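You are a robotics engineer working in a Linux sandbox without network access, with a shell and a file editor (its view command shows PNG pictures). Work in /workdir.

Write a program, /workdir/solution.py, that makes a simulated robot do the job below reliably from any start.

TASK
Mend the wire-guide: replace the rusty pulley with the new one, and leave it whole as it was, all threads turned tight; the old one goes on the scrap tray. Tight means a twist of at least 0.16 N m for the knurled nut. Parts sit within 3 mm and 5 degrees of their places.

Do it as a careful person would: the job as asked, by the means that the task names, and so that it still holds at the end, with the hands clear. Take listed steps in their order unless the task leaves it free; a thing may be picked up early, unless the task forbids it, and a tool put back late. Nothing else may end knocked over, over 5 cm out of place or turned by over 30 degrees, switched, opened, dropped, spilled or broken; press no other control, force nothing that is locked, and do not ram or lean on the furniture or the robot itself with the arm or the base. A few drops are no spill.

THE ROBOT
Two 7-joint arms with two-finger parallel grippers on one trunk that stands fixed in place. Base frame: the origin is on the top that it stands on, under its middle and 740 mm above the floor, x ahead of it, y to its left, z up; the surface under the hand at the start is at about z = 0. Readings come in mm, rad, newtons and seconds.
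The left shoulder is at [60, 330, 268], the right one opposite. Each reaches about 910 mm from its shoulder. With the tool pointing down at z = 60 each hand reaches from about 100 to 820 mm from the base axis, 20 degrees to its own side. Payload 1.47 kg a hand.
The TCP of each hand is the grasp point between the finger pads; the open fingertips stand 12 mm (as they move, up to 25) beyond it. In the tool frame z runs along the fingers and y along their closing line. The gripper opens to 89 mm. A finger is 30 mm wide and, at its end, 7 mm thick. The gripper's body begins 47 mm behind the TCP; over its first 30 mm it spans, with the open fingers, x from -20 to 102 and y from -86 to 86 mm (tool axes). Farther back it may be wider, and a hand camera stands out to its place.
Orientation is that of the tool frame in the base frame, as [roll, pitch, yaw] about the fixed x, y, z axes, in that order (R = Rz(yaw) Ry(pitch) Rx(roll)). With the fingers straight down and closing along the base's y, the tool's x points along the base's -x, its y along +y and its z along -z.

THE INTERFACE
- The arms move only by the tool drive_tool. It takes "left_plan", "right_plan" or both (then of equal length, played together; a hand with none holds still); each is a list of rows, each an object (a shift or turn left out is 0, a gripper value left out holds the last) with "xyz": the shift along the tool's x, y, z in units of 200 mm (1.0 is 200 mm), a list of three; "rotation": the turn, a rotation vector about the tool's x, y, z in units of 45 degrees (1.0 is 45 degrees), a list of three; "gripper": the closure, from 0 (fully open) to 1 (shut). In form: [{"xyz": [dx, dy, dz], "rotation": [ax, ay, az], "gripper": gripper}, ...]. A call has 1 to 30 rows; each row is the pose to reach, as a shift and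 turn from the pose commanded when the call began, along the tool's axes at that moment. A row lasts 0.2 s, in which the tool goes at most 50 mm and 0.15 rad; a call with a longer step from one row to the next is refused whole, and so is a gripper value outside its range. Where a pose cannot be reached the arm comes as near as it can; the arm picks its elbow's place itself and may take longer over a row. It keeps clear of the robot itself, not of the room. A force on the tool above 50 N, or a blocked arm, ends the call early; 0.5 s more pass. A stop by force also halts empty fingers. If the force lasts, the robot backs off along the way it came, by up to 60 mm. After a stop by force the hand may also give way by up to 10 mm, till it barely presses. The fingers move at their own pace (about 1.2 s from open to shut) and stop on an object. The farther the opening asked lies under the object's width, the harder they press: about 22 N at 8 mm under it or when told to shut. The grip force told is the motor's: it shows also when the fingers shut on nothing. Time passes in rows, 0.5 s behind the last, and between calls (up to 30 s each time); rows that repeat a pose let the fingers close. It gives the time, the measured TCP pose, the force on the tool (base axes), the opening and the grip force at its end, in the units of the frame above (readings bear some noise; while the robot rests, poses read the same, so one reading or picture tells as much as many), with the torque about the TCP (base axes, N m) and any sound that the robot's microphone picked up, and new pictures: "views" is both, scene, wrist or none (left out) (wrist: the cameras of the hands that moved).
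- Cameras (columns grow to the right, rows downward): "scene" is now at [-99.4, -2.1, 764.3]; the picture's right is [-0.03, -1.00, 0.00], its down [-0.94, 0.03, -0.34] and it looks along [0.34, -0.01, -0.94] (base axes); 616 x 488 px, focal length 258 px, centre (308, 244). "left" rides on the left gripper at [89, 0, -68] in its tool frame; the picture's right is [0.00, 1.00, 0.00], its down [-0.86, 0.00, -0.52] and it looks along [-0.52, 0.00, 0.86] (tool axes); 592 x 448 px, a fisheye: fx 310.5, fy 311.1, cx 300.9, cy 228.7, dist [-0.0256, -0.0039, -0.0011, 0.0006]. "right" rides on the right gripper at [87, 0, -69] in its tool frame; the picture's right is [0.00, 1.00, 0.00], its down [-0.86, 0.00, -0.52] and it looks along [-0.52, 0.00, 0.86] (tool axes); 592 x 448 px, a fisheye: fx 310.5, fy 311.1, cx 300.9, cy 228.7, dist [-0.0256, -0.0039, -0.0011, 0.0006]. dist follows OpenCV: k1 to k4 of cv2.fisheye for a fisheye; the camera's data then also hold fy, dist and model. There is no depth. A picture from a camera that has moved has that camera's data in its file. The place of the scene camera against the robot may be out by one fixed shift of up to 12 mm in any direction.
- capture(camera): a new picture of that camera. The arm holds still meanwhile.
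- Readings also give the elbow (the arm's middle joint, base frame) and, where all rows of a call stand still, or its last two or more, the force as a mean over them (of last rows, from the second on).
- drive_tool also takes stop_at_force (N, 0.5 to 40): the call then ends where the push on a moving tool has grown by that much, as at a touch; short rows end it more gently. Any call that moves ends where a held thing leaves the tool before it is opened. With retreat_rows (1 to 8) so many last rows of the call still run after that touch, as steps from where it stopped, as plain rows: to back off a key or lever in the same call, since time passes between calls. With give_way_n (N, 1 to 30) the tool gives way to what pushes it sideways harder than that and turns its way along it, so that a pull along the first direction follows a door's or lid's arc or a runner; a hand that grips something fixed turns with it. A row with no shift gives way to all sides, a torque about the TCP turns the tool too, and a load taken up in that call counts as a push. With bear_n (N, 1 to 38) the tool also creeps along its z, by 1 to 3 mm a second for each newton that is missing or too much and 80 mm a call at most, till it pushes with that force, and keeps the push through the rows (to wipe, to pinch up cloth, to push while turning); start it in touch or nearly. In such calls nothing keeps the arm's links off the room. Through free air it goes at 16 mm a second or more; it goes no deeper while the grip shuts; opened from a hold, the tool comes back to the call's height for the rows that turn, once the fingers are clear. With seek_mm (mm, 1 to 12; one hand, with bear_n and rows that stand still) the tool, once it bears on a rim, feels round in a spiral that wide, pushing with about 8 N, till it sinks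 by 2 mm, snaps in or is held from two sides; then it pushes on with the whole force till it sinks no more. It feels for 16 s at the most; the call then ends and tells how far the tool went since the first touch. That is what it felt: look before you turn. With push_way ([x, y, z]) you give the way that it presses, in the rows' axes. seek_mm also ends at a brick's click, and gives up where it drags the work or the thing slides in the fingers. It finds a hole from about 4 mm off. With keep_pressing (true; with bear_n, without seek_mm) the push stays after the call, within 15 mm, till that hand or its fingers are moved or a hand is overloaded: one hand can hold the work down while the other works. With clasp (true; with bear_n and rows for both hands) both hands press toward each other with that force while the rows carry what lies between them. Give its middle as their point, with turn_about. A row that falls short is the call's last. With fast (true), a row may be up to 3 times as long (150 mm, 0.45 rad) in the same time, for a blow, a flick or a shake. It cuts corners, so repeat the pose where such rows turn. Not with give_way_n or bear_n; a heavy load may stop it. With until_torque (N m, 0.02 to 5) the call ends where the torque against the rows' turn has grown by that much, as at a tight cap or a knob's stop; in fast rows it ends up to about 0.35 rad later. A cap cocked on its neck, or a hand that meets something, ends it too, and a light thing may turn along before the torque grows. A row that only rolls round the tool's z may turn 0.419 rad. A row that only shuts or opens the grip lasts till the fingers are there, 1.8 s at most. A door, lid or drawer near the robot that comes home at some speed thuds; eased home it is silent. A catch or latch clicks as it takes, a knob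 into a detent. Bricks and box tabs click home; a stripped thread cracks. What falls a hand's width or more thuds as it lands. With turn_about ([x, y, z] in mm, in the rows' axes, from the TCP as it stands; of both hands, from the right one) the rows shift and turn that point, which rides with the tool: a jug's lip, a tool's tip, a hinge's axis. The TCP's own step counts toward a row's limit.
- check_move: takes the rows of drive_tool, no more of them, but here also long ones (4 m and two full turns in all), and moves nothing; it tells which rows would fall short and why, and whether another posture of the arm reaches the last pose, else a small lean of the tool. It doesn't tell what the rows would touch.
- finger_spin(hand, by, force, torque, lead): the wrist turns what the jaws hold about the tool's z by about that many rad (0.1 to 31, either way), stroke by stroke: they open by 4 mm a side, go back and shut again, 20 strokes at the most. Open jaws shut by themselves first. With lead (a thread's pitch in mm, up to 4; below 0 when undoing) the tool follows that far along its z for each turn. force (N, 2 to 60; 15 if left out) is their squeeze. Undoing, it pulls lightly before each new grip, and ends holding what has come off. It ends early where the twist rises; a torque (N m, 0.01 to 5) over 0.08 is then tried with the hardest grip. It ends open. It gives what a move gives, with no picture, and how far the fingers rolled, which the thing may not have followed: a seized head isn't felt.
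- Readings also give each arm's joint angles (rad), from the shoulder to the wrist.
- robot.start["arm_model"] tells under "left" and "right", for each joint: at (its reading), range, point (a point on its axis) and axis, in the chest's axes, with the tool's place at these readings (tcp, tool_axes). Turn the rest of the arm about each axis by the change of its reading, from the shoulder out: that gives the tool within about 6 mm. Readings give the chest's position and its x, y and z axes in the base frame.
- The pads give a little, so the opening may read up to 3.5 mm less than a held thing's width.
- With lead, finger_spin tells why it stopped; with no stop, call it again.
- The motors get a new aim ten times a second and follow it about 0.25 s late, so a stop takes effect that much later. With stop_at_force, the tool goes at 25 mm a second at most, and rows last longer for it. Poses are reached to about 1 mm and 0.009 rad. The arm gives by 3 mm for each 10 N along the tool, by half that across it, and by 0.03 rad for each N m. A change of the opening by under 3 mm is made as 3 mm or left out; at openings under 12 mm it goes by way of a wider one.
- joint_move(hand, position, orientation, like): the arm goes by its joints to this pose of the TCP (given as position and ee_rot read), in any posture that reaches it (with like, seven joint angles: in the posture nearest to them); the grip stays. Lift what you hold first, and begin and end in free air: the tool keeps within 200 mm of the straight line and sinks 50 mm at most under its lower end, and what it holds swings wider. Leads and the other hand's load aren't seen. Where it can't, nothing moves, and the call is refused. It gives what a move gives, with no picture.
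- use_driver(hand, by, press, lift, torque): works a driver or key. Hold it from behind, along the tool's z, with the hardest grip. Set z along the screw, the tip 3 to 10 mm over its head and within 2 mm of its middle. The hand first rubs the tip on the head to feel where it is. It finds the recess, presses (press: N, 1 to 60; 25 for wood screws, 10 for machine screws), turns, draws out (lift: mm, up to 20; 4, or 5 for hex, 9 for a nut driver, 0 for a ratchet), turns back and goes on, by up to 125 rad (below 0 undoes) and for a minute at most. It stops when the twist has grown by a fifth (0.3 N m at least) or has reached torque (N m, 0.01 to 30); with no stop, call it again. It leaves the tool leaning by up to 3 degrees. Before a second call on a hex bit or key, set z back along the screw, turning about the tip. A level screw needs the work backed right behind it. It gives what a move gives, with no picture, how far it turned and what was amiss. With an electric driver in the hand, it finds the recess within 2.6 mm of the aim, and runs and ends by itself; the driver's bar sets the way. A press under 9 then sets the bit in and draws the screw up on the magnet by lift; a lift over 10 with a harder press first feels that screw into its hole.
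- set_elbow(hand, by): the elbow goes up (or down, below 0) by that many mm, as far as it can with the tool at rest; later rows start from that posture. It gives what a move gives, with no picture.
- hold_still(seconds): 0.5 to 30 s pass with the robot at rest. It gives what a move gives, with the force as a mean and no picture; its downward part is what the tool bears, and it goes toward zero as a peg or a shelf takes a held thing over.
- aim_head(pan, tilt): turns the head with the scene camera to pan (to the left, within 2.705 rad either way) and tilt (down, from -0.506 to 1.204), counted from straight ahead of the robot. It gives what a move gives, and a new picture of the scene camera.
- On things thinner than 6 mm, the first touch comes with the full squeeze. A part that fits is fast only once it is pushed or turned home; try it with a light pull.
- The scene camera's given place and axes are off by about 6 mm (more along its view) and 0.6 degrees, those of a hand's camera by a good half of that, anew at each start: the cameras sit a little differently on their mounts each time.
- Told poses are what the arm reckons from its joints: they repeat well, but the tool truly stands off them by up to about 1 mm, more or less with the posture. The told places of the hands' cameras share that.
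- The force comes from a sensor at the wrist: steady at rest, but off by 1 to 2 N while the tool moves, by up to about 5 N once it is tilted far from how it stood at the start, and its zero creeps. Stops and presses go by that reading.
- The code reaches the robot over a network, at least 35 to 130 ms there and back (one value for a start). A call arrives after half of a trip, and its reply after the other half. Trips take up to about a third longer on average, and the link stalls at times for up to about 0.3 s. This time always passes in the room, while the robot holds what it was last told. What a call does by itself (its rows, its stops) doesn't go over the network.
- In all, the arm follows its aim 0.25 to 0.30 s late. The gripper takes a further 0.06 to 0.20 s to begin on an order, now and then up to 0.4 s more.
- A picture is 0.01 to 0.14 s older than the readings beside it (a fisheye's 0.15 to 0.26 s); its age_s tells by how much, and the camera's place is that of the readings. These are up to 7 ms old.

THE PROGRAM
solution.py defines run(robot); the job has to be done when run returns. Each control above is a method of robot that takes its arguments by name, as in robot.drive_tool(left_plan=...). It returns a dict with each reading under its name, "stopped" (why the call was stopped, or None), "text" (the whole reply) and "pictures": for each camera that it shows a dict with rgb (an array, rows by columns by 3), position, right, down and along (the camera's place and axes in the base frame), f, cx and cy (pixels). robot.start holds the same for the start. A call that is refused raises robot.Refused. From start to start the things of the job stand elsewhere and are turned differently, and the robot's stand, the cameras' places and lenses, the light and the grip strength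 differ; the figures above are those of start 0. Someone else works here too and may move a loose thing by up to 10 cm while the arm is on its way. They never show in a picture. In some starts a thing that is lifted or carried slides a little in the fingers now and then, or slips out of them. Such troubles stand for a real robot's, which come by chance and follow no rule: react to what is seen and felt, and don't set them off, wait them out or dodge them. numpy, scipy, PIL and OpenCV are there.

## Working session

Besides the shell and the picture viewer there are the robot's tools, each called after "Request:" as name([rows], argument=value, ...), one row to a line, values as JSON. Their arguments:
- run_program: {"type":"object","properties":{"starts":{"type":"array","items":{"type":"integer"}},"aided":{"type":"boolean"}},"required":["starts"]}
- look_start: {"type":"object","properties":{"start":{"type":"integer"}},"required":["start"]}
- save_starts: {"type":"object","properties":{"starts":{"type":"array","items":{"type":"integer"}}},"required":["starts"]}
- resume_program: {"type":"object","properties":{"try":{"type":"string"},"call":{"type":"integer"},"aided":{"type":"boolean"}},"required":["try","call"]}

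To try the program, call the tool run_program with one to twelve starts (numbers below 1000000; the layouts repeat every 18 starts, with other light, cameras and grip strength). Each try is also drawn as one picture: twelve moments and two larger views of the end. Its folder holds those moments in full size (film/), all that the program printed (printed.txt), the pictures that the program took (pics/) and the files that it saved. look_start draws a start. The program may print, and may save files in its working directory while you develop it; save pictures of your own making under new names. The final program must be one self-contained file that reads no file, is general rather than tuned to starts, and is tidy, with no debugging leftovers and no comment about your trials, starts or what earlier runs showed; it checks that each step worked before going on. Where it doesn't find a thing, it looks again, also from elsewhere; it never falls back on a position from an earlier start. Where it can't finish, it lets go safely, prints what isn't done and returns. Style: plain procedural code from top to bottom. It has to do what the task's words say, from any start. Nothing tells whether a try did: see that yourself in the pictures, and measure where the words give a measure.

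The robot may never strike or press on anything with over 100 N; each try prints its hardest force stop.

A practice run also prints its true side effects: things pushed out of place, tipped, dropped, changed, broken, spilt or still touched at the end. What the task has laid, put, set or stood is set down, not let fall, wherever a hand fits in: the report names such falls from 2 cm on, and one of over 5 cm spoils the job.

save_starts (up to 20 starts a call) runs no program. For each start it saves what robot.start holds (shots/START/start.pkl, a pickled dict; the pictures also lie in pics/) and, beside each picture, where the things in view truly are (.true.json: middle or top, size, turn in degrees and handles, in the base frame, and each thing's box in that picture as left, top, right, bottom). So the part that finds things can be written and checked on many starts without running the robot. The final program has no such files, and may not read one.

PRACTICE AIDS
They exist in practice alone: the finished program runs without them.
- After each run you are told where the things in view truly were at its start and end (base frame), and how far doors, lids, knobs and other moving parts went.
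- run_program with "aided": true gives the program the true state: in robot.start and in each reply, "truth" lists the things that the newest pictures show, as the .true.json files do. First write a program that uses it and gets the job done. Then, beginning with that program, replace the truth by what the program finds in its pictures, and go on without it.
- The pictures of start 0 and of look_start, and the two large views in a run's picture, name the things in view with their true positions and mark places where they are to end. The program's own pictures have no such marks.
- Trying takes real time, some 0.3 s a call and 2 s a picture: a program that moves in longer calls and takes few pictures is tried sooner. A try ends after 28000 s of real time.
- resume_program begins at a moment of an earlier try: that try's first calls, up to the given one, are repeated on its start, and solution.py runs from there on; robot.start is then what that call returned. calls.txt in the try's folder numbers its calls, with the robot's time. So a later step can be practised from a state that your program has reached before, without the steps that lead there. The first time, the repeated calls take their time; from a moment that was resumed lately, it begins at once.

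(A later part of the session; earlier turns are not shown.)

View /workdir/pics/m0.png

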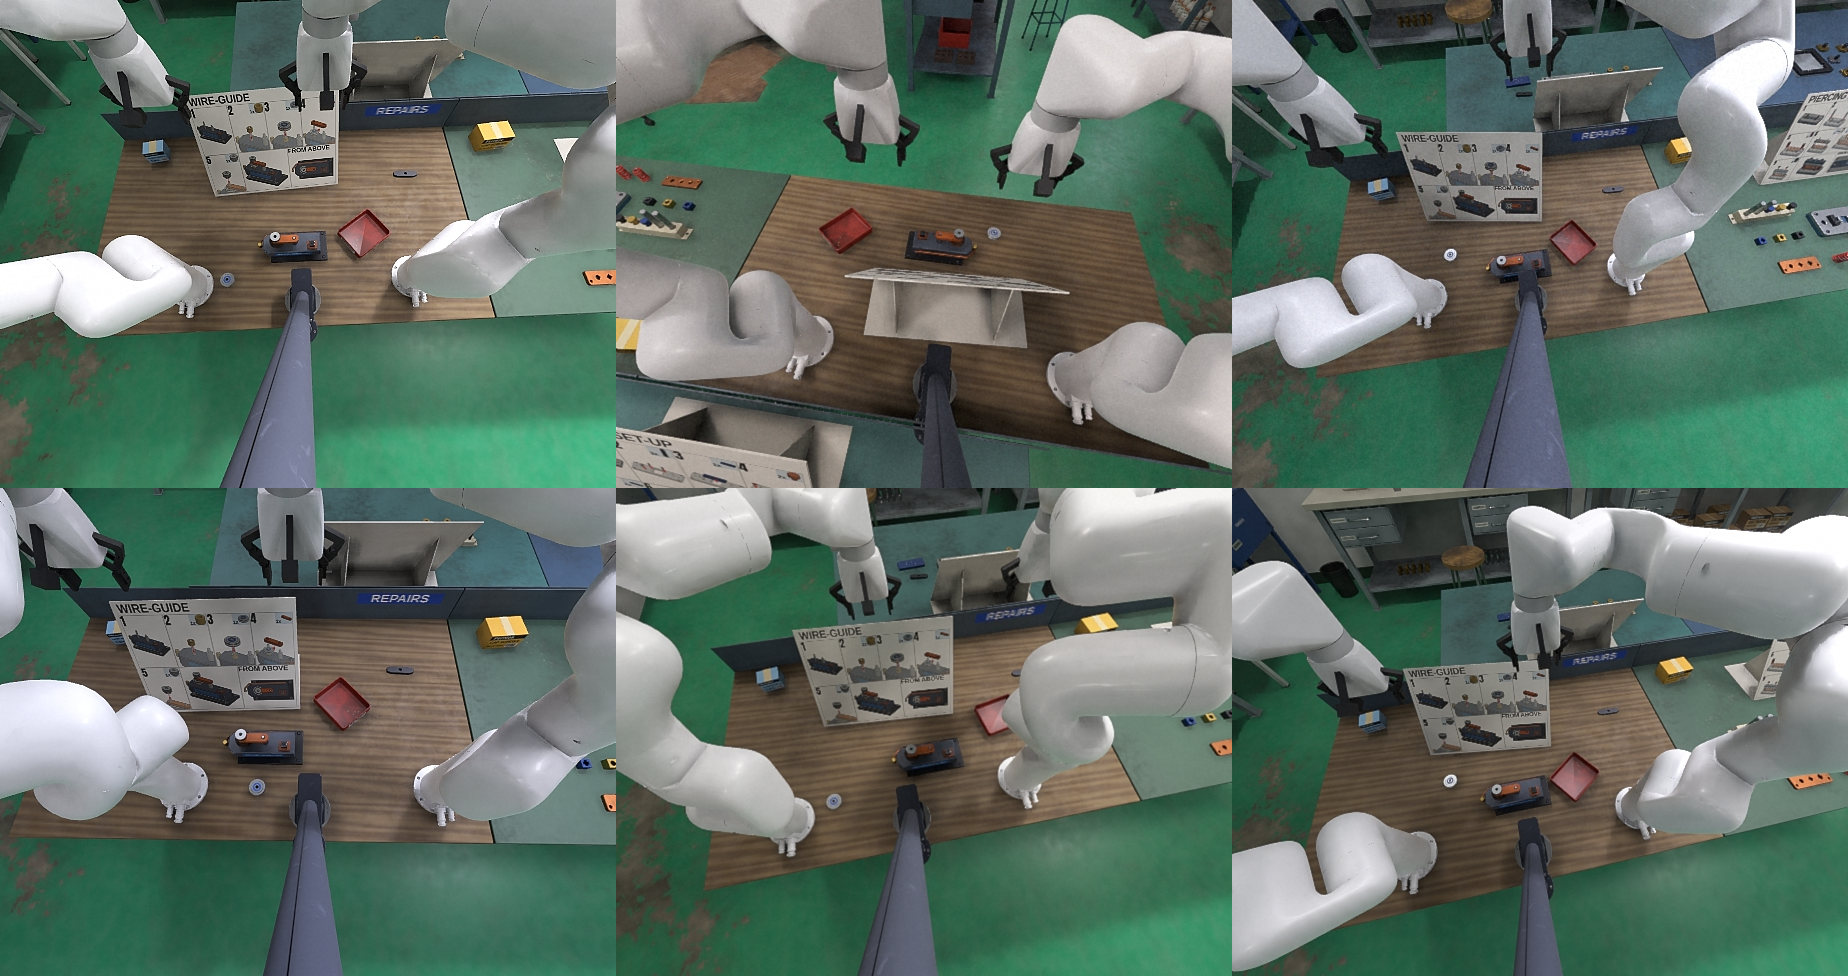

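View /workdir/pics/m1.png

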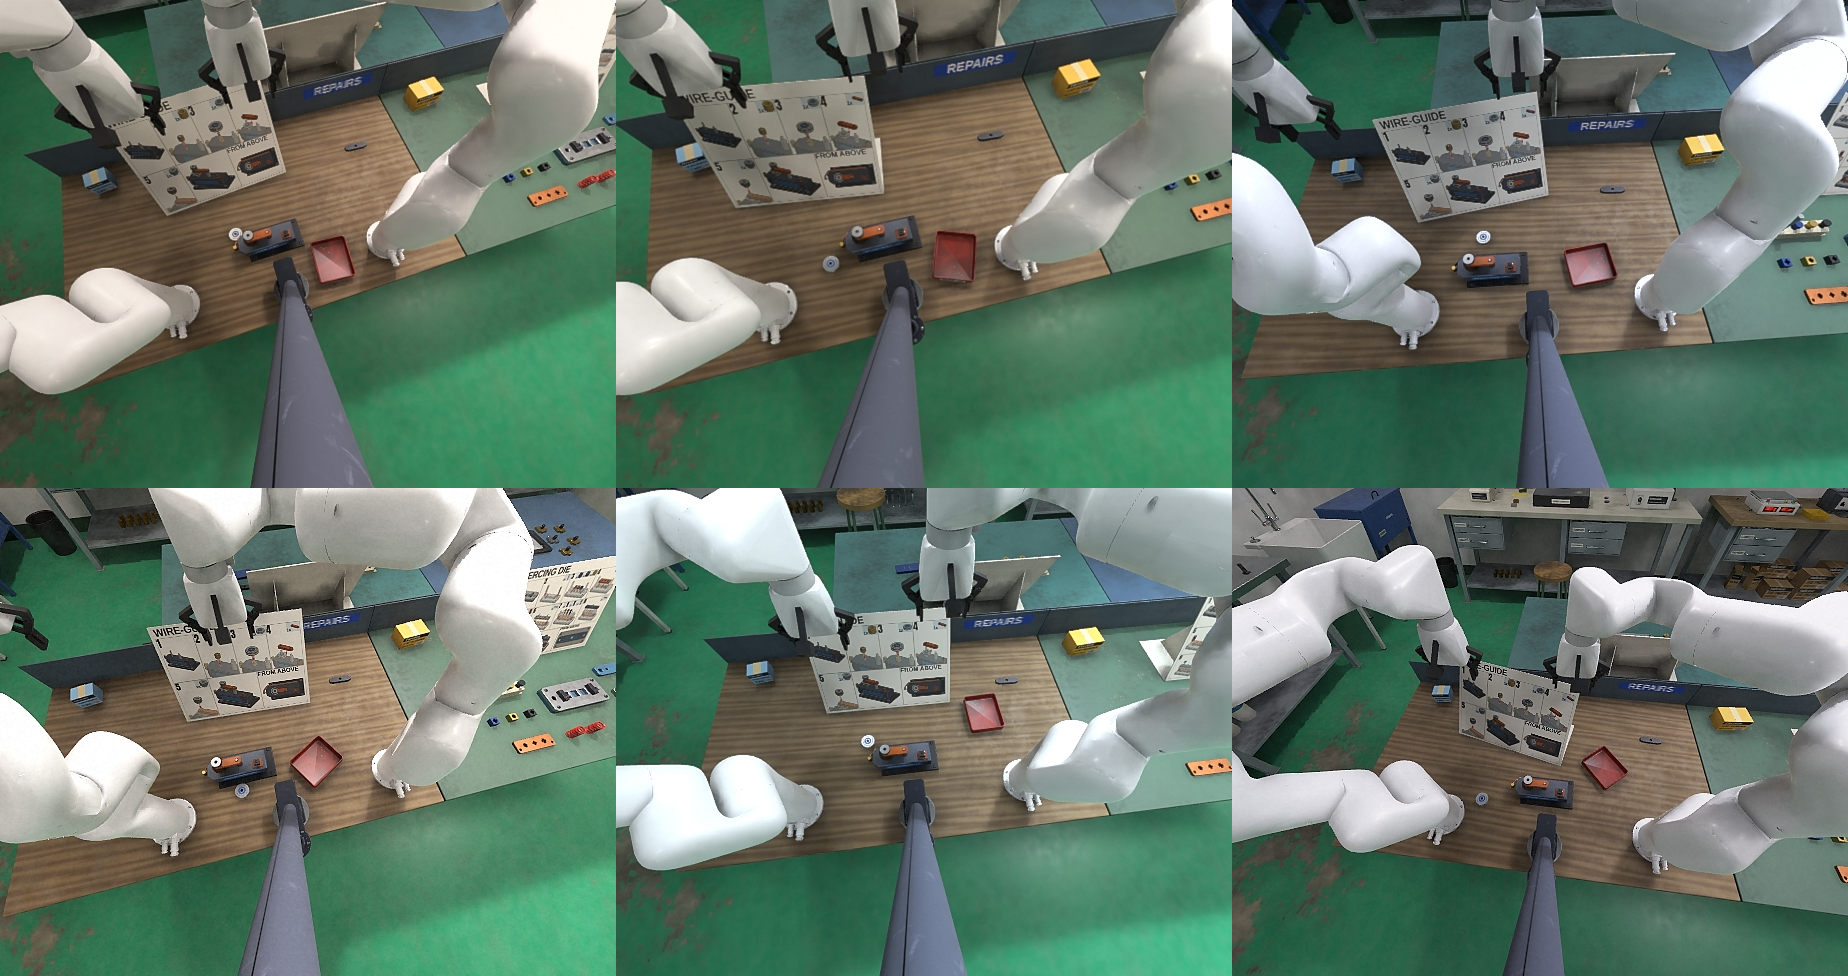

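View /workdir/pics/m2.png

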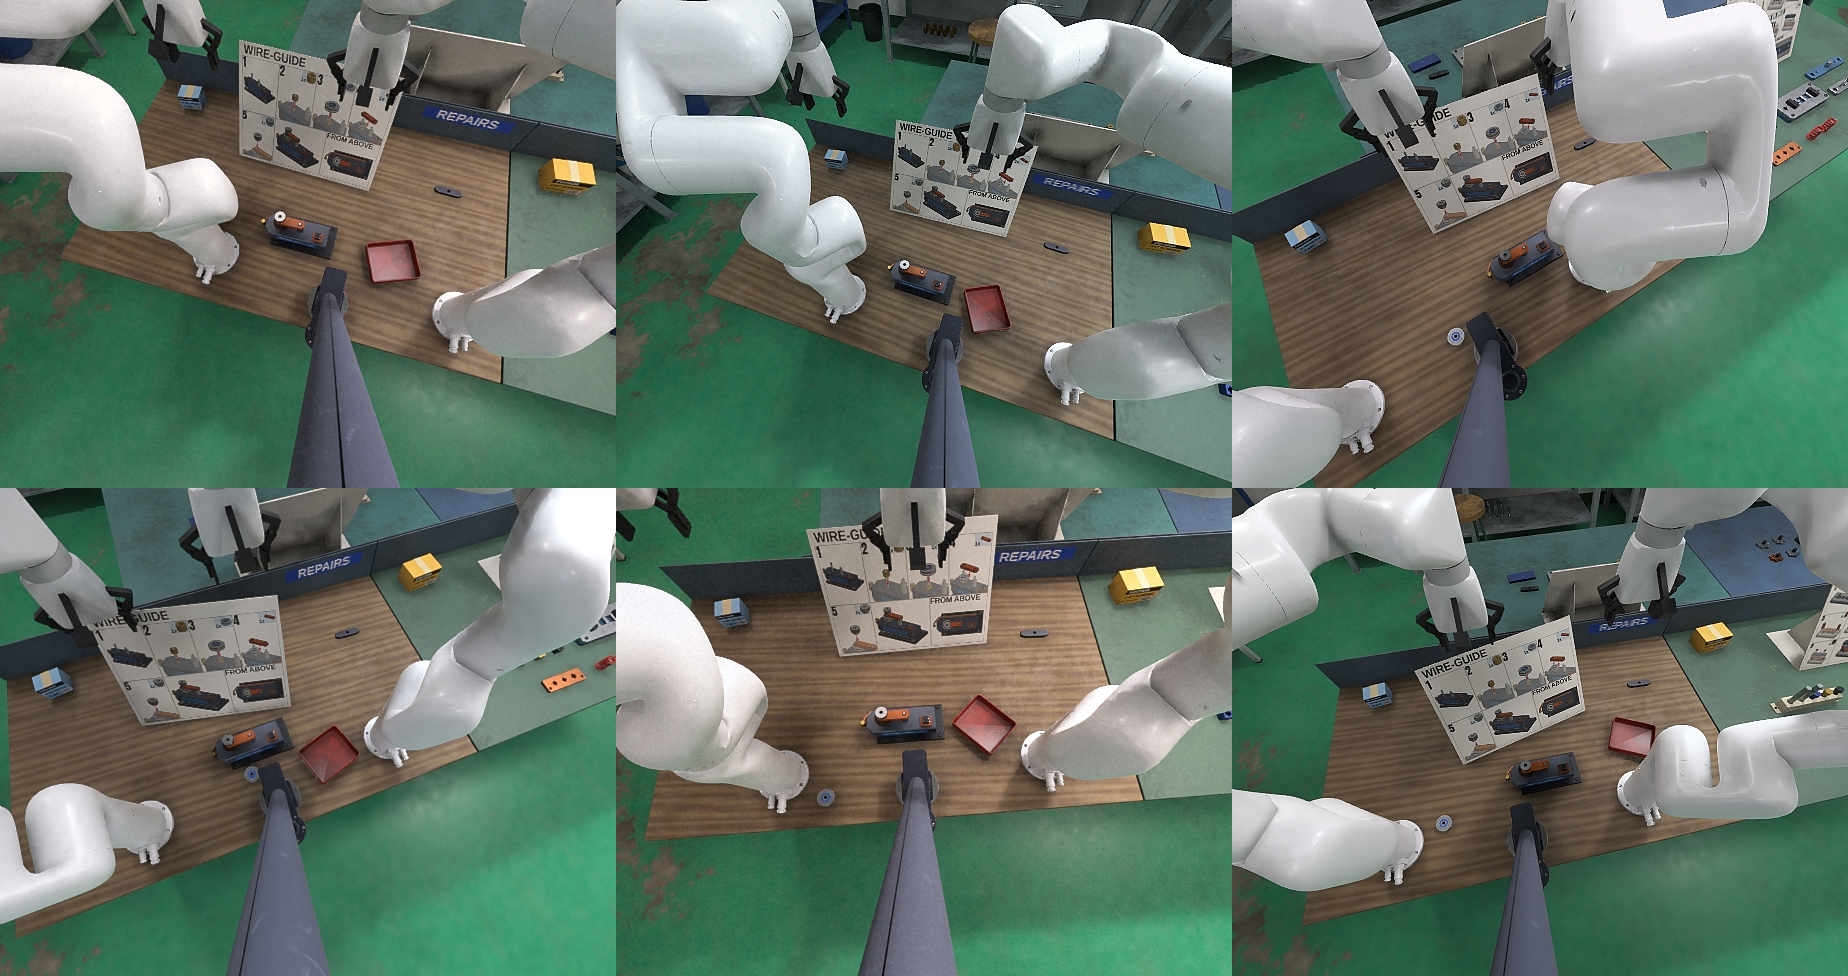

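```bash
mkdir -p /workdir/dev; cd /workdir; cat > dev/base.py <<'EOF'
import numpy as np, cv2, time, pickle
from scipy.spatial.transform import Rotation as Rot

def down(yaw):
    """Tool straight down, tool x along the base direction yaw."""
    c, s = np.cos(yaw), np.sin(yaw)
    return np.array([[c, s, 0], [s, -c, 0], [0, 0, -1.0]])

S = {}
def pose(hand):
    r = S['r']
    return np.array(r[hand + '_position']), Rot.from_euler('xyz', r[hand + '_ee_rot']).as_matrix()

def rows_to(p0, R0, p, R, step=40., turn=0.13):
    d = R0.T @ (np.array(p, float) - p0); w = Rot.from_matrix(R0.T @ R).as_rotvec()
    n = max(1, int(np.ceil(max(np.linalg.norm(d) / step, np.linalg.norm(w) / turn))))
    return [{'xyz': list(d * k / n / 200), 'rotation': list(w * k / n / (np.pi / 4))} for k in range(1, n + 1)]

def show(r, hand):
    print('  ', r['t'], r[hand + '_position'], r[hand + '_ee_rot'], 'F', r[hand + '_force'], r[hand + '_moment'], 'w', r[hand + '_gripper_width'], r[hand + '_finger_force'], r[hand+'_joint angles'], r['stopped'])

def move(robot, hand, p, R, grip=None, step=40., **kw):
    while True:
        p0, R0 = pose(hand)
        rows = rows_to(p0, R0, p, R, step)
        more = len(rows) > 30
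        rows = rows[:30]
        if grip is not None:
            for q in rows: q['gripper'] = grip
        r = S['r'] = robot.drive_tool(**{hand + '_plan': rows}, **kw)
        show(r, hand)
        if not more or r['stopped']: return r
EOF
cat dev/base.py > solution.py; cat >> solution.py <<'EOF'
def run(robot):
    S['r'] = robot.start
    print([k for k in dir(robot) if not k.startswith('_')])
    pics = []
    def snap(c):
        r = robot.capture(camera=c); pics.append((c, r)); return r
    move(robot, 'right', [280, 60, 330], down(np.pi))
    r = snap('right'); print(r['text']); print(r.keys())
    move(robot, 'right', [190, 60, 250], down(-np.pi/2))
    snap('right')
    p0, R0 = pose('right')
    r = robot.check_move(right_plan=rows_to(p0, R0, [170, 70, 92], down(-np.pi/2), 1000, 10)); print(r)
    r = robot.check_move(right_plan=rows_to(p0, R0, [74, 225, 12], down(-np.pi/2), 100, 10)); print(r)
    r = robot.check_move(right_plan=rows_to(p0, R0, [-3, 221, 12], down(-np.pi/2), 100, 10)); print(r)
    r = robot.check_move(right_plan=rows_to(p0, R0, [50, 0, 12], down(-np.pi/2), 100, 10)); print(r)
    r = move(robot, 'right', [170, 70, 140], down(-np.pi/2)); print(r['text'])
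    snap('right'); snap('scene')
    move(robot, 'right', [170, 70, 140], down(0))
    snap('right')
    move(robot, 'right', [170, 70, 140], down(np.pi/2))
    snap('right')
    move(robot, 'right', [170, 70, 300], down(0))
    snap('right')
    pickle.dump(pics, open('pics.pkl', 'wb'))
EOF
```

```text
(no output)
```

Request:
run_program(starts=[0], aided=true)

```text
start 0: the program ran to its end; ended at 10 s after 17 calls; force stops 0; side effects: none; picture: runs/003_start0/film.png
truly, at the start (base frame, mm): new pulley middle [74.0, 225.0, 7.0], turned 178.0 degrees; pulley bridge middle [170.0, 44.0, 77.0], turned -90.0 degrees; knurled nut middle [170.0, 70.0, 92.0], turned -90.0 degrees; rusty pulley middle [170.0, 70.0, 65.0], turned -90.0 degrees; scrap tray middle [203.0, -198.0, 14.0], turned -145.0 degrees; leaflet middle [474.0, 82.0, 133.0], turned -86.0 degrees; guide wheel carton middle [545.0, 500.0, 25.0], turned -82.0 degrees
truly, at the end (base frame, mm): new pulley middle [74.0, 225.0, 7.0], turned 178.0 degrees; pulley bridge middle [170.0, 44.0, 77.0], turned -90.0 degrees; knurled nut middle [170.0, 70.0, 92.0], turned -90.0 degrees; rusty pulley middle [170.0, 70.0, 65.0], turned -90.0 degrees; scrap tray middle [203.0, -198.0, 14.0], turned -145.0 degrees; leaflet middle [474.0, 82.0, 133.0], turned -86.0 degrees; guide wheel carton middle [545.0, 500.0, 25.0], turned -82.0 degrees
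 short by 82.0 mm and 0.0 rad; no clear posture reaches the last pose from here)", 'truth': [{'name': 'new pulley', 'centre': [74.0, 225.0, 7.0], 'size': [42.0, 42.0, 14.0], 'yaw': 178.0, 'tilt': 0, 'foot_top_z': [0.0, 14.0]}, {'name': 'pulley bridge', 'centre': [170.0, 44.0, 77.0], 'size': [76.0, 22.0, 10.0], 'yaw': -90.0, 'tilt': 0, 'foot_top_z': [72.0, 82.0]}, {'name': 'knurled nut', 'centre': [170.0, 70.0, 92.0], 'size': [28.0, 28.0, 19.0], 'yaw': -90.0, 'tilt': 0, 'foot_top_z': [82.0, 101.0]}, {'name': 'rusty pulley', 'centre': [170.0, 70.0, 65.0], 'size': [42.0, 42.0, 14.0], 'yaw': -90.0, 'tilt': 0, 'foot_top_z': [58.0, 72.0]}, {'name': 'scrap tray', 'centre': [203.0, -198.0, 14.0], 'size': [110.0, 130.0, 28.0], 'yaw': -145.0, 'tilt': 0, 'foot_top_z': [0.0, 28.0]}, {'name': 'leaflet', 'centre': [474.0, 82.0, 133.0], 'size': [420.0, 193.0, 265.0], 'yaw': -86.0, 'tilt': 0, 'foot_top_z': [0.0, 265.0]}, {'name': 'guide wheel carton', 'centre': [545.0, 500.0, 25.0], 'size': [70.0, 50.0, 50.0], 'yaw': -82.0, 'tilt': 0, 'foot_top_z': [0.0, 50.0]}], 'pictures': {}}
   6.5 [170.1, 70.0, 140.8] [3.139, -0.002, -1.565] F [0.3, 0.6, 0.0] [-0.1, 0.06, 0.0] w 88.8 0.1 [2.779, -0.431, -1.422, 2.349, -0.536, 0.935, -3.007] None
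t: 6.5
left_position: [367.3, 281.7, 339.7]
left_ee_rot: [3.141, 0.0, 3.141]
left_force: [-0.2, 0.1, 0.0]
left_moment: [-0.01, -0.03, 0.0]
left_gripper_width: 88.8
left_finger_force: 0.0
left_joint angles: [0.654, -0.618, -0.353, 2.232, -0.202, 1.499, -2.763]
left_elbow: [-31.9, 422.9, 534.9]
right_position: [170.1, 70.0, 140.8]
right_ee_rot: [3.139, -0.002, -1.565]
right_force: [0.3, 0.6, 0.0]
right_moment: [-0.1, 0.06, 0.0]
right_gripper_width: 88.8
right_finger_force: 0.1
right_joint angles: [2.779, -0.431, -1.422, 2.349, -0.536, 0.935, -3.007]
right_elbow: [186.1, -322.0, 537.0]
right joints allow a turn about the tool's z of: [6.283, -0.349]
chest position: [0.1, -0.0, 267.8]
chest axes: [[1.0, 0.0, 0.0], [0.0, 1.0, 0.0], [0.0, 0.0, 1.0]]
head pan, tilt: [-0.033, 1.218]
   8.5 [169.0, 69.1, 139.9] [-3.134, 0.005, -1.003] F [-0.4, 0.2, 0.1] [-0.04, -0.04, 0.0] w 88.8 0.1 [3.058, -1.511, -1.264, 2.267, -1.332, 1.761, -3.063] None
   9.3 [169.1, 67.8, 140.0] [-3.134, 0.005, -1.003] F [0.4, 0.5, 0.1] [-0.08, 0.08, 0.0] w 88.8 0.0 [3.056, -1.51, -1.262, 2.271, -1.33, 1.761, -3.061] None
   10.2 [167.8, 66.7, 140.8] [-3.134, 0.005, -1.003] F [0.0, 0.4, 0.2] [-0.06, 0.0, 0.0] w 88.8 0.1 [3.06, -1.525, -1.253, 2.274, -1.335, 1.777, -3.056] None
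```

```bash
cd /workdir/runs/003_start0; ls . pics film; cat calls.txt | cut -c1-200; sed -e "s/'truth.*//" printed.txt | cut -c1-900 | head -40
```

```text
.:
calls.txt
film
film.png
pics
pics.pkl
printed.txt
solution.py

film:
00_0s.png
01_0s.png
02_5s.png
03_5s.png
04_5s.png
05_5s.png
06_7s.png
07_7s.png
08_7s.png
09_7s.png
10_10s.png
11_10s.png

pics:
000_left.json
000_left.png
000_right.json
000_right.png
000_scene.json
000_scene.png
002_right.json
002_right.png
004_right.json
004_right.png
011_right.json
011_right.png
012_scene.json
012_scene.png
014_right.json
014_right.png
016_right.json
016_right.png
018_right.json
018_right.png
1 1.6 s drive_tool
2 1.7 s capture
3 5.0 s drive_tool
4 5.0 s capture
5 5.1 s check_move
6 5.2 s check_move
7 5.2 s check_move
8 5.3 s check_move
9 6.5 s drive_tool
10 6.6 s capture
11 6.6 s capture
12 8.5 s drive_tool
13 8.5 s capture
14 9.3 s drive_tool
15 9.4 s capture
16 10.2 s drive_tool
17 10.3 s capture
['Refused', 'start']
   1.6 [279.6, 60.0, 330.0] [-3.14, 0.002, 3.141] F [-0.1, 0.4, -0.8] [-0.05, -0.02, -0.01] w 88.8 0.0 [0.775, -0.112, 0.265, 1.866, 0.028, 1.384, -2.107] None
taken
dict_keys(['stopped', 'text', 'taken', 
   5.0 [189.9, 59.9, 249.6] [3.14, 0.0, -1.572] F [0.2, 0.4, 0.0] [-0.06, 0.03, 0.01] w 88.8 0.0 [2.525, -0.527, -1.091, 2.175, -0.483, 1.267, -3.056] None
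{'stopped': None, 'text': 'every row is in reach', 'every row is in reach': '', 
{'stopped': None, 'text': 'right hand would fall short: row 2, 3, 4 (row 2: joint 1 at its end (1 is at the shoulder); short by 47.0 mm and 0.0 rad; no clear posture reaches the last pose from here; it does with the tool turned by [0.192, 0.192, 0.0] rad about the base axes)', 'right hand would fall short': 'row 2, 3, 4 (row 2: joint 1 at its end (1 is at the shoulder); short by 47.0 mm and 0.0 rad; no clear posture reaches the last pose from here; it does with the tool turned by [0.192, 0.192, 0.0] rad about the base axes)', 
{'stopped': None, 'text': 'right hand would fall short: row 2, 3, 4 (row 2: joint 1, 7 at its end (1 is at the shoulder); short by 52.0 mm and 0.0 rad; no clear posture reaches the last pose from here; it does with the tool turned by [0.192, 0.192, 0.0] rad about the base axes)', 'right hand would fall short': 'row 2, 3, 4 (row 2: joint 1, 7 at its end (1 is at the shoulder); short by 52.0 mm and 0.0 rad; no clear posture reaches the last pose from here; it does with the tool turned by [0.192, 0.192, 0.0] rad about the base axes)', 
{'stopped': None, 'text': "right hand would fall short: row 3 (row 3: the arm would meet the robot's body; short by 82.0 mm and 0.0 rad; no clear posture reaches the last pose from here)", 'right hand would fall short': "row 3 (row 3: the arm would meet the robot's body; short by 82.0 mm and 0.0 rad; no clear posture reaches the last pose from here)", 
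   6.5 [170.1, 70.0, 140.8] [3.139, -0.002, -1.565] F [0.3, 0.6, 0.0] [-0.1, 0.06, 0.0] w 88.8 0.1 [2.779, -0.431, -1.422, 2.349, -0.536, 0.935, -3.007] None
t: 6.5
left_position: [367.3, 281.7, 339.7]
left_ee_rot: [3.141, 0.0, 3.141]
left_force: [-0.2, 0.1, 0.0]
left_moment: [-0.01, -0.03, 0.0]
left_gripper_width: 88.8
left_finger_force: 0.0
left_joint angles: [0.654, -0.618, -0.353, 2.232, -0.202, 1.499, -2.763]
left_elbow: [-31.9, 422.9, 534.9]
right_position: [170.1, 70.0, 140.8]
right_ee_rot: [3.139, -0.002, -1.565]
right_force: [0.3, 0.6, 0.0]
right_moment: [-0.1, 0.06, 0.0]
right_gripper_width: 88.8
right_finger_force: 0.1
right_joint angles: [2.779, -0.431, -1.422, 2.349, -0.536, 0.935, -3.007]
right_elbow: [186.1, -322.0, 537.0]
right joints allow a turn about the tool's z of: [6.283, -0.349]
chest position: [0.1, -0.0, 267.8]
chest axes: [[1.0, 0.0, 0.0], [0.0, 1.0, 0.0], [0.0, 0.0, 1.0]]
head pan, tilt: [-0.033, 1.218]
   8.5 [169.0, 69.1, 139.9] [-3.134, 0.005, -1.003] F [-0.4, 0.2, 0.1] [-0.04, -0.04, 0.0] w 88.8 0.1 [3.058, -1.511, -1.264, 2.267, -1.332, 1.761, -3.063] None
   9.3 [169.1, 67.8, 140.0] [-3.134, 0.005, -1.003] F [0.4, 0.5, 0.1] [-0.08, 0.08, 0.0] w 88.8 0.0 [3.056, -1.51, -1.262, 2.271, -1.33, 1.761, -3.061] None
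   10.2 [167.8, 66.7, 140.8] [-3.134, 0.005, -1.003] F [0.0, 0.4, 0.2] [-0.06, 0.0, 0.0] w 88.8 0.1 [3.06, -1.525, -1.253, 2.274, -1.335, 1.777, -3.056] None
```

View /workdir/runs/003_start0/film.png

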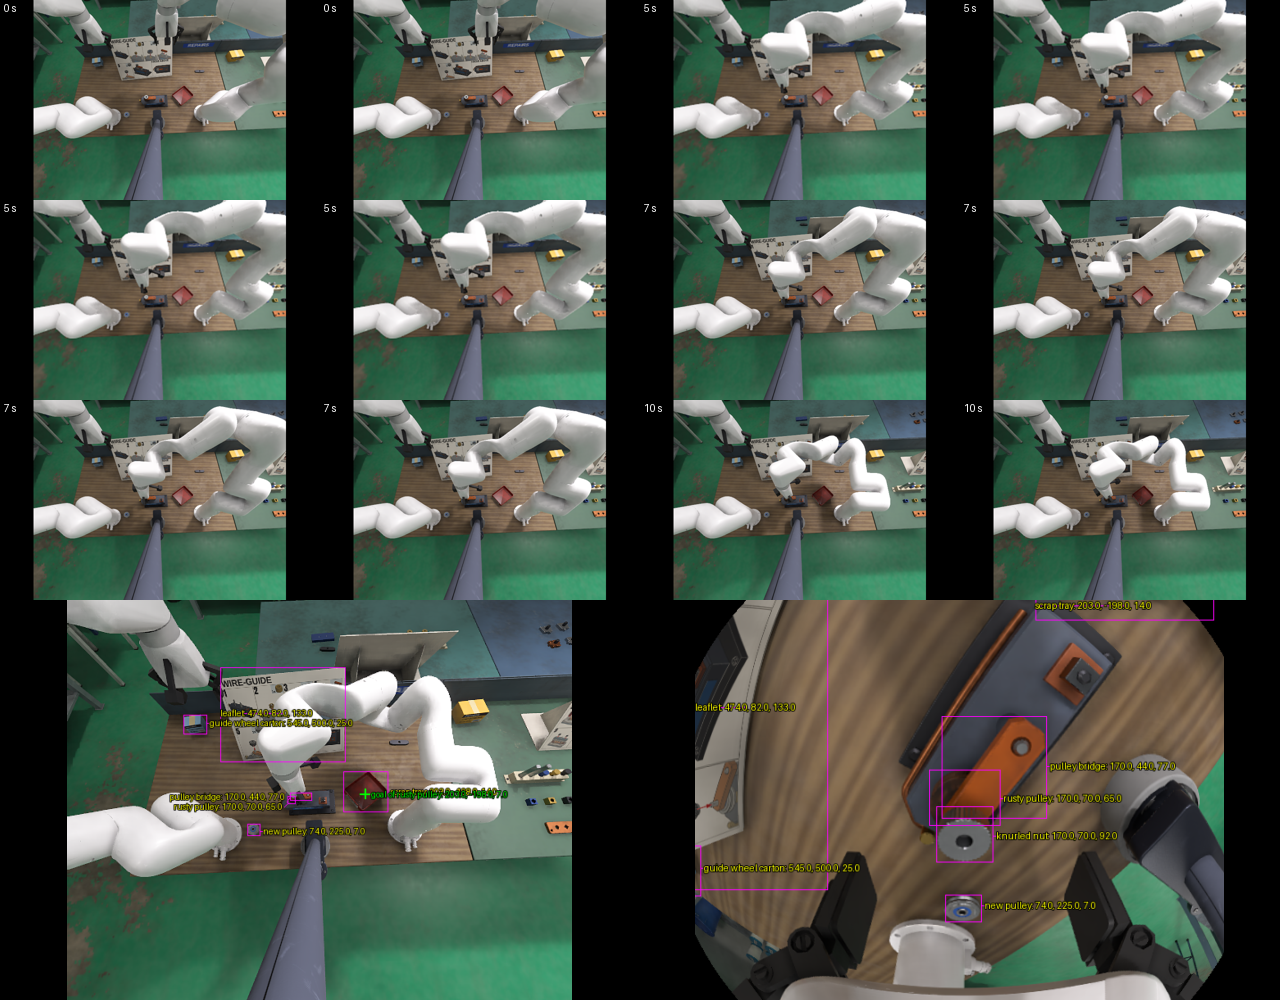

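```bash
cd /workdir; cat > dev/mont.py <<'EOF'
import sys
from PIL import Image
out, cols, sc = sys.argv[1], int(sys.argv[2]), float(sys.argv[3])
ims=[]
for a in sys.argv[4:]:
    if '@' in a:
        f,b=a.split('@'); im=Image.open(f).convert('RGB').crop(tuple(map(int,b.split(','))))
    else: im=Image.open(a).convert('RGB')
    ims.append(im.resize((int(im.width*sc),int(im.height*sc)),Image.BICUBIC))
w=max(i.width for i in ims); h=max(i.height for i in ims)
M=Image.new('RGB',(w*cols,h*((len(ims)+cols-1)//cols)))
for k,i in enumerate(ims): M.paste(i,(w*(k%cols),h*(k//cols)))
M.save(out)
EOF
R=runs/003_start0/pics; python3 dev/mont.py pics/a.png 2 1.5 $R/002_right.png $R/004_right.png $R/011_right.png $R/014_right.png
```

```text
(no output)
```

View /workdir/pics/a.png

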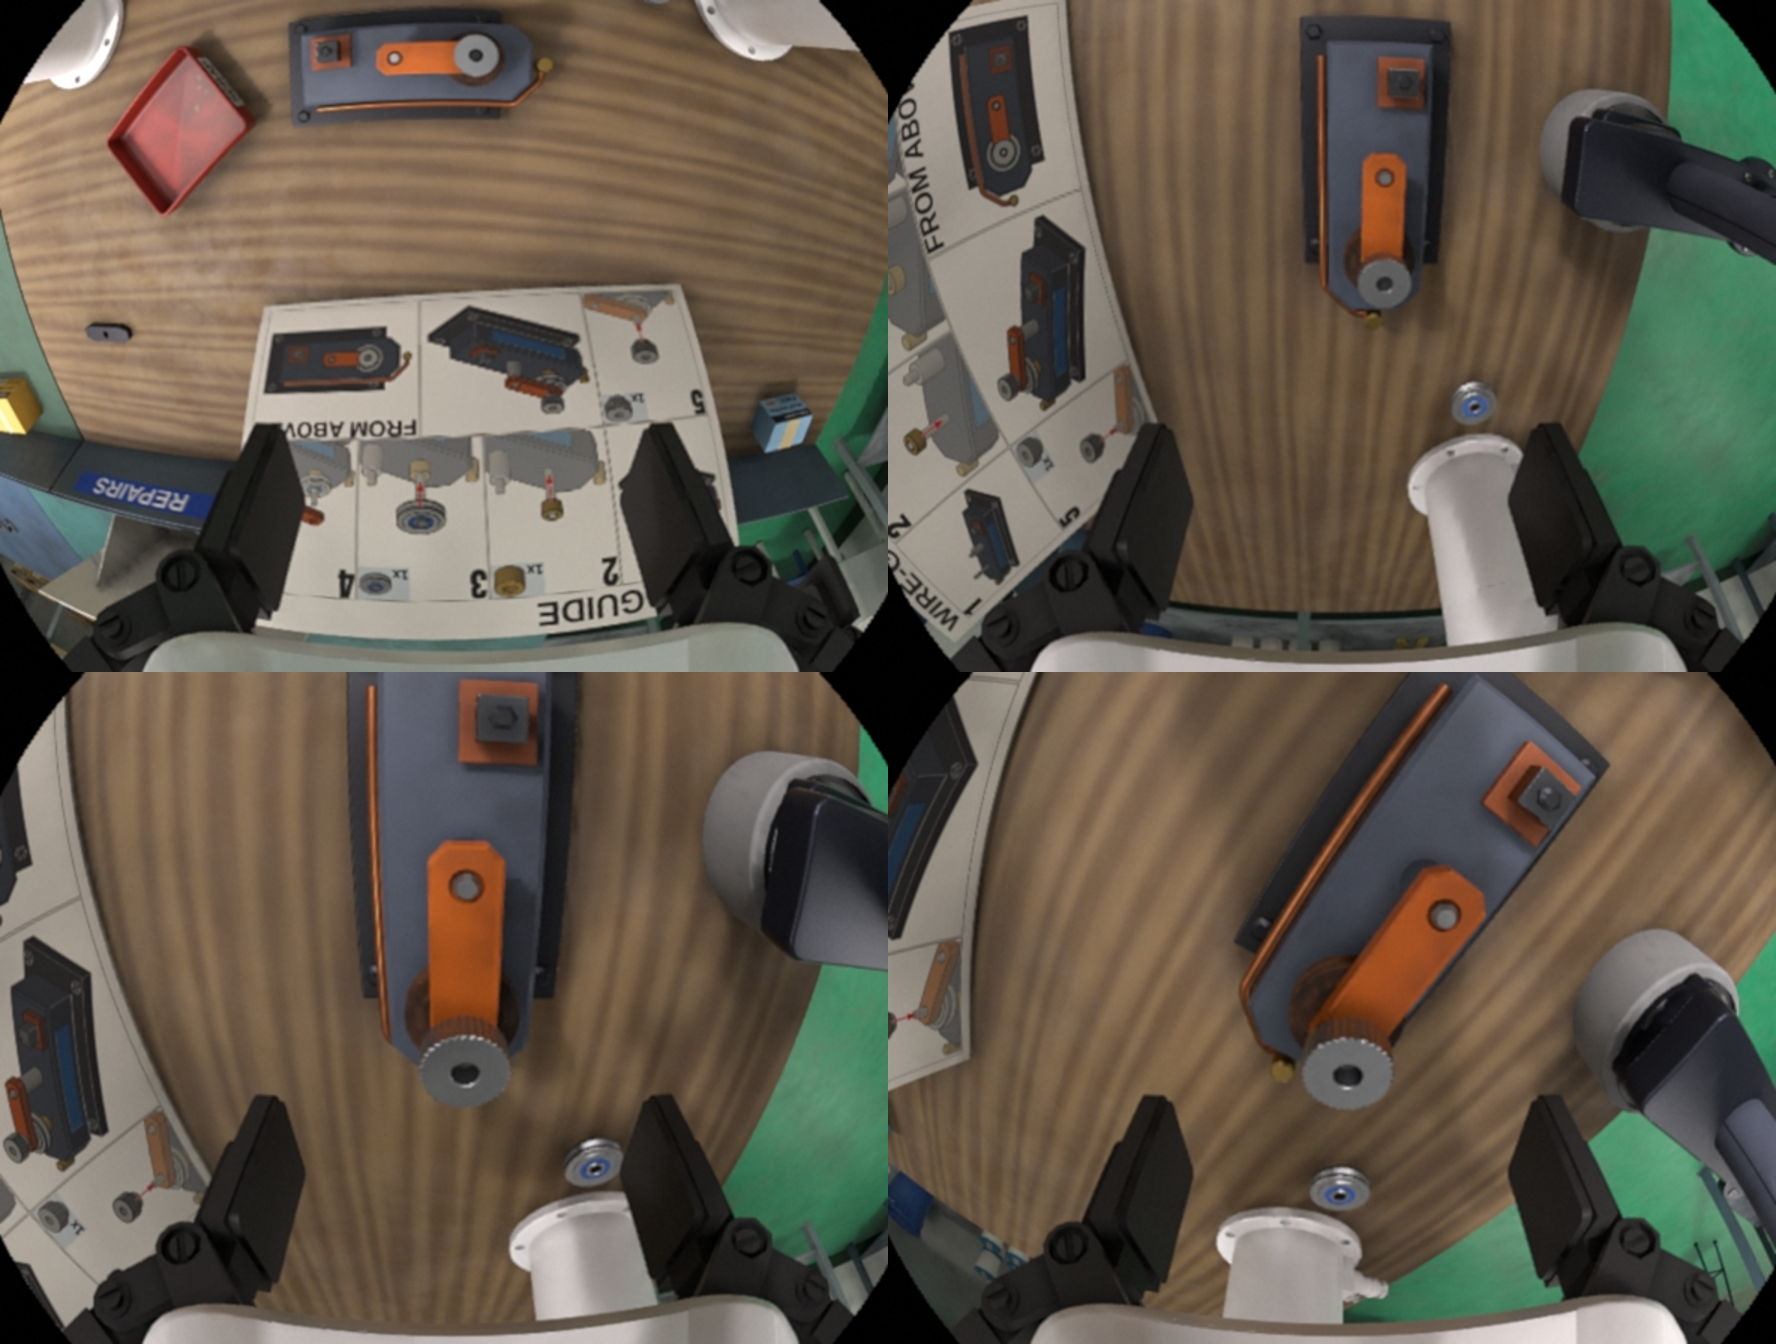

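```bash
cd /workdir; cat >> dev/base.py <<'EOF'

def rodr(a, t):
    K = np.array([[0, -a[2], a[1]], [a[2], 0, -a[0]], [-a[1], a[0], 0]])
    return np.eye(3) + np.sin(t) * K + (1 - np.cos(t)) * K @ K

def fk(m, q):
    R, t = np.eye(3), np.array([0, 0, 268.]); P = []; A = []
    for a, p, q0, qi in zip(m['axis'], m['point'], m['at'], q):
        a = np.array(a); a = a / np.linalg.norm(a); p = np.array(p)
        P.append(R @ p + t); A.append(R @ a)
        Q = rodr(a, qi - q0)
        t = t + R @ (p - Q @ p); R = R @ Q
    return R @ np.array(m['tcp']) + t, R @ np.array(m['tool_axes']).T, np.array(P), np.array(A)

def ik(m, p, R, q, fix3=True):
    q = np.array(q, float); lo, hi = np.array(m['range']).T
    for _ in range(100):
        p1, R1, P, A = fk(m, q)
        e = np.r_[(p - p1) / 300, Rot.from_matrix(R @ R1.T).as_rotvec()]
        if np.linalg.norm(e) < 1e-4: break
        J = np.r_[np.cross(A, p1 - P).T / 300, A.T]
        if fix3: J[:, 2] = 0
        dq = J.T @ np.linalg.solve(J @ J.T + 1e-3 * np.eye(6), e)
        q = np.clip(q + dq * min(1, 0.4 / np.abs(dq).max()), lo, hi)
    return q, np.linalg.norm(e)

def wrap(a): return (a + np.pi) % (2 * np.pi) - np.pi
def plain(m, hand, p, R):
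    s = 1 if hand == 'right' else -1
    az = np.arctan2(p[1] + s * 330, p[0] - 60)
    return ik(m, np.array(p, float), R, [s * az, 0, 0, 2, 0, 1.1, s * wrap(az - np.arctan2(R[1, 0], R[0, 0]))])[0]

def jmove(robot, hand, p, R):
    m = pickle.load(open('/workdir/shots/0/start.pkl', 'rb'))['arm_model'][hand] if 'arm_model' not in robot.start else robot.start['arm_model'][hand]
    q = plain(m, hand, p, R); print('like', q.round(3))
    r = S['r'] = robot.joint_move(hand=hand, position=list(map(float, p)), orientation=list(Rot.from_matrix(R).as_euler('xyz')), like=list(q))
    show(r, hand); return r

def grip(robot, hand, w, **kw):
    r = S['r'] = robot.drive_tool(**{hand + '_plan': [{'gripper': float(np.clip(1 - w / 88.8, 0, 1))}]}, **kw)
    show(r, hand); return r

STD = ('t', 'position', 'ee_rot', 'force', 'moment', 'gripper_width', 'finger_force', 'joint angles', 'elbow')
def extra(r):
    print('    >', [l for l in r['text'].split('\n') if l.split(':')[0].replace('left_', '').replace('right_', '') not in STD and not l.startswith(('chest', 'head'))])
def truth(r):
    print('    T', [(t['name'], t['centre'], t['yaw'], t['tilt']) for t in r.get('truth', []) if 'pulley' in t['name'] or 'nut' in t['name']])
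EOF
cat dev/base.py > solution.py; cat >> solution.py <<'EOF'
def run(robot):
    S['r'] = robot.start
    def snap(c):
        r = robot.capture(camera=c); truth(r); return r
    jmove(robot, 'left', [160, 700, 350], down(np.pi))
    jmove(robot, 'right', [160, -700, 350], down(np.pi))
    snap('scene')
    R = Rot.from_euler('y', 1.0).as_matrix() @ down(0.3)
    jmove(robot, 'right', [250, -150, 400], R)
    snap('right')
    jmove(robot, 'right', [170, 70, 300], down(np.pi/2))
    snap('right')
    move(robot, 'right', [170, 70, 150], down(np.pi/2), grip=0.5)
    snap('right')
    move(robot, 'right', [170, 70, 110], down(np.pi/2))
    snap('right')
    extra(grip(robot, 'right', 22))
    snap('right')
    r = S['r'] = robot.finger_spin(hand='right', by=-6.28, force=40, lead=-1.25); show(r, 'right'); extra(r); print(r.keys())
    snap('right')
EOF
```

```text
(no output)
```

Request:
run_program(starts=[0], aided=true)

```text
start 0: the program ran to its end; ended at 65 s after 15 calls; force stops 0; side effects: none; picture: runs/004_start0/film.png
truly, at the start (base frame, mm): new pulley middle [74.0, 225.0, 7.0], turned 178.0 degrees; pulley bridge middle [170.0, 44.0, 77.0], turned -90.0 degrees; knurled nut middle [170.0, 70.0, 92.0], turned -90.0 degrees; rusty pulley middle [170.0, 70.0, 65.0], turned -90.0 degrees; scrap tray middle [203.0, -198.0, 14.0], turned -145.0 degrees; leaflet middle [474.0, 82.0, 133.0], turned -86.0 degrees; guide wheel carton middle [545.0, 500.0, 25.0], turned -82.0 degrees
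truly, at the end (base frame, mm): new pulley middle [74.0, 225.0, 7.0], turned 178.0 degrees; pulley bridge middle [170.0, 44.0, 77.0], turned -90.0 degrees; knurled nut middle [170.0, 70.0, 93.0], turned -106.0 degrees; rusty pulley middle [170.0, 70.0, 65.0], turned -90.0 degrees; scrap tray middle [203.0, -198.0, 14.0], turned -145.0 degrees; leaflet middle [474.0, 82.0, 133.0], turned -86.0 degrees
.1] [3.14, 0.0, 1.572] F [0.1, 0.2, 0.2] [-0.03, 0.02, 0.0] w 88.8 0.0 [1.262, -0.218, 0.038, 2.065, 0.007, 1.295, -0.276] None
    T [('new pulley', [74.0, 225.0, 7.0], 178.0, 0), ('pulley bridge', [170.0, 44.0, 77.0], -90.0, 0), ('knurled nut', [170.0, 70.0, 92.0], -90.0, 0), ('rusty pulley', [170.0, 70.0, 65.0], -90.0, 0)]
   17.8 [170.2, 70.3, 150.1] [3.141, 0.003, 1.571] F [0.3, 0.5, 0.3] [-0.06, 0.05, 0.01] w 44.4 0.1 [1.234, -0.073, 0.068, 2.361, 0.007, 0.857, -0.274] None
    T [('new pulley', [74.0, 225.0, 7.0], 178.0, 0), ('pulley bridge', [170.0, 44.0, 77.0], -90.0, 0), ('knurled nut', [170.0, 70.0, 92.0], -90.0, 0), ('rusty pulley', [170.0, 70.0, 65.0], -90.0, 0)]
   18.9 [170.3, 69.6, 109.9] [-3.14, -0.002, 1.571] F [0.4, 0.4, 0.0] [-0.06, 0.05, 0.0] w 44.4 0.0 [1.227, 0.0, 0.075, 2.414, 0.003, 0.726, -0.272] None
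    T [('new pulley', [74.0, 225.0, 7.0], 178.0, 0), ('pulley bridge', [170.0, 44.0, 77.0], -90.0, 0), ('knurled nut', [170.0, 70.0, 92.0], -90.0, 0), ('rusty pulley', [170.0, 70.0, 65.0], -90.0, 0)]
   20.8 [170.1, 69.6, 109.5] [-3.14, -0.004, 1.571] F [0.0, 0.4, 0.3] [-0.08, 0.03, 0.0] w 28.1 21.3 [1.227, 0.0, 0.075, 2.416, 0.003, 0.723, -0.272] None
    > ['left_mean force: [-0.09, -0.01, -0.01]', 'right_mean force: [-0.07, 0.39, 0.19]', "right joints allow a turn about the tool's z of: [3.316, -2.793]"]
    T [('new pulley', [74.0, 225.0, 7.0], 178.0, 0), ('pulley bridge', [170.0, 44.0, 77.0], -90.0, 0), ('knurled nut', [170.0, 70.0, 92.0], -90.0, 0), ('rusty pulley', [170.0, 70.0, 65.0], -90.0, 0)]
   64.6 [170.1, 70.1, 110.7] [-3.135, -0.005, 1.559] F [1.0, 0.4, 0.1] [-0.05, 0.14, -0.01] w 42.4 0.2 [0.97, -0.002, 0.328, 2.414, 0.014, 0.726, -0.271] None
    > ['left_mean force: [-0.02, 0.14, -0.16]', 'right_mean force: [0.86, 0.51, 0.1]', 'fingers rolled: -6.283', 'strokes: 5']
dict_keys(['stopped', 'text', 't', 'left_position', 'left_ee_rot', 'left_force', 'left_mean force', 'left_moment', 'left_gripper_width', 'left_finger_force', 'left_joint angles', 'left_elbow', 'right_position', 'right_ee_rot', 'right_force', 'right_mean force', 'right_moment', 'right_gripper_width', 'right_finger_force', 'right_joint angles', 'right_elbow', 'chest position', 'chest axes', 'head pan, tilt', 'fingers rolled', 'strokes', 'truth', 'pictures'])
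    T [('new pulley', [74.0, 225.0, 7.0], 178.0, 0), ('pulley bridge', [170.0, 44.0, 77.0], -90.0, 0), ('knurled nut', [170.0, 70.0, 93.0], -106.0, 0), ('rusty pulley', [170.0, 70.0, 65.0], -90.0, 0)]
```

```bash
cd /workdir; head -12 runs/004_start0/printed.txt | cut -c1-220; R=runs/004_start0/pics; ls $R/*.png; python3 dev/mont.py pics/a.png 3 1 $(ls $R/*.png | tail -n +4 | sed -e '5d')
```

```text
like [-1.307 -0.32   0.     2.016 -0.     1.446  1.835]
   6.0 [159.7, 700.4, 349.7] [-3.14, 0.0, -3.14] F [0.0, 0.1, -0.2] [-0.01, -0.01, 0.01] w 88.8 0.0 [-1.25, -0.318, -0.049, 2.014, -0.014, 1.447, 1.848] None
like [-1.307 -0.32   0.     2.016  0.     1.446  1.835]
   11.6 [159.5, -700.1, 349.7] [3.138, 0.004, 3.142] F [0.5, 0.6, 0.2] [-0.1, 0.08, -0.01] w 88.8 0.1 [-1.244, -0.319, -0.056, 2.016, -0.014, 1.447, 1.847] None
    T [('new pulley', [74.0, 225.0, 7.0], 178.0, 0), ('pulley bridge', [170.0, 44.0, 77.0], -90.0, 0), ('knurled nut', [170.0, 70.0, 92.0], -90.0, 0), ('rusty pulley', [170.0, 70.0, 65.0], -90.0, 0)]
like [ 0.374 -0.047  0.     1.767  0.441  2.338  0.225]
   14.3 [249.5, -149.5, 400.4] [-2.718, 0.93, 0.517] F [-0.2, 0.2, 0.4] [-0.02, -0.03, 0.03] w 88.8 0.1 [0.283, -0.051, 0.093, 1.766, 0.44, 2.339, 0.222] None
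    T [('new pulley', [74.0, 225.0, 7.0], 178.0, 0), ('pulley bridge', [170.0, 44.0, 77.0], -90.0, 0), ('knurled nut', [170.0, 70.0, 92.0], -90.0, 0), ('rusty pulley', [170.0, 70.0, 65.0], -90.0, 0)]
like [ 1.302 -0.217  0.     2.064  0.     1.295 -0.268]
   16.3 [169.4, 69.9, 300.1] [3.14, 0.0, 1.572] F [0.1, 0.2, 0.2] [-0.03, 0.02, 0.0] w 88.8 0.0 [1.262, -0.218, 0.038, 2.065, 0.007, 1.295, -0.276] None
    T [('new pulley', [74.0, 225.0, 7.0], 178.0, 0), ('pulley bridge', [170.0, 44.0, 77.0], -90.0, 0), ('knurled nut', [170.0, 70.0, 92.0], -90.0, 0), ('rusty pulley', [170.0, 70.0, 65.0], -90.0, 0)]
   17.8 [170.2, 70.3, 150.1] [3.141, 0.003, 1.571] F [0.3, 0.5, 0.3] [-0.06, 0.05, 0.01] w 44.4 0.1 [1.234, -0.073, 0.068, 2.361, 0.007, 0.857, -0.274] None
runs/004_start0/pics/000_left.png
runs/004_start0/pics/000_right.png
runs/004_start0/pics/000_scene.png
runs/004_start0/pics/005_scene.png
runs/004_start0/pics/007_right.png
runs/004_start0/pics/009_right.png
runs/004_start0/pics/012_right.png
runs/004_start0/pics/014_right.png
runs/004_start0/pics/016_right.png
runs/004_start0/pics/019_right.png
```

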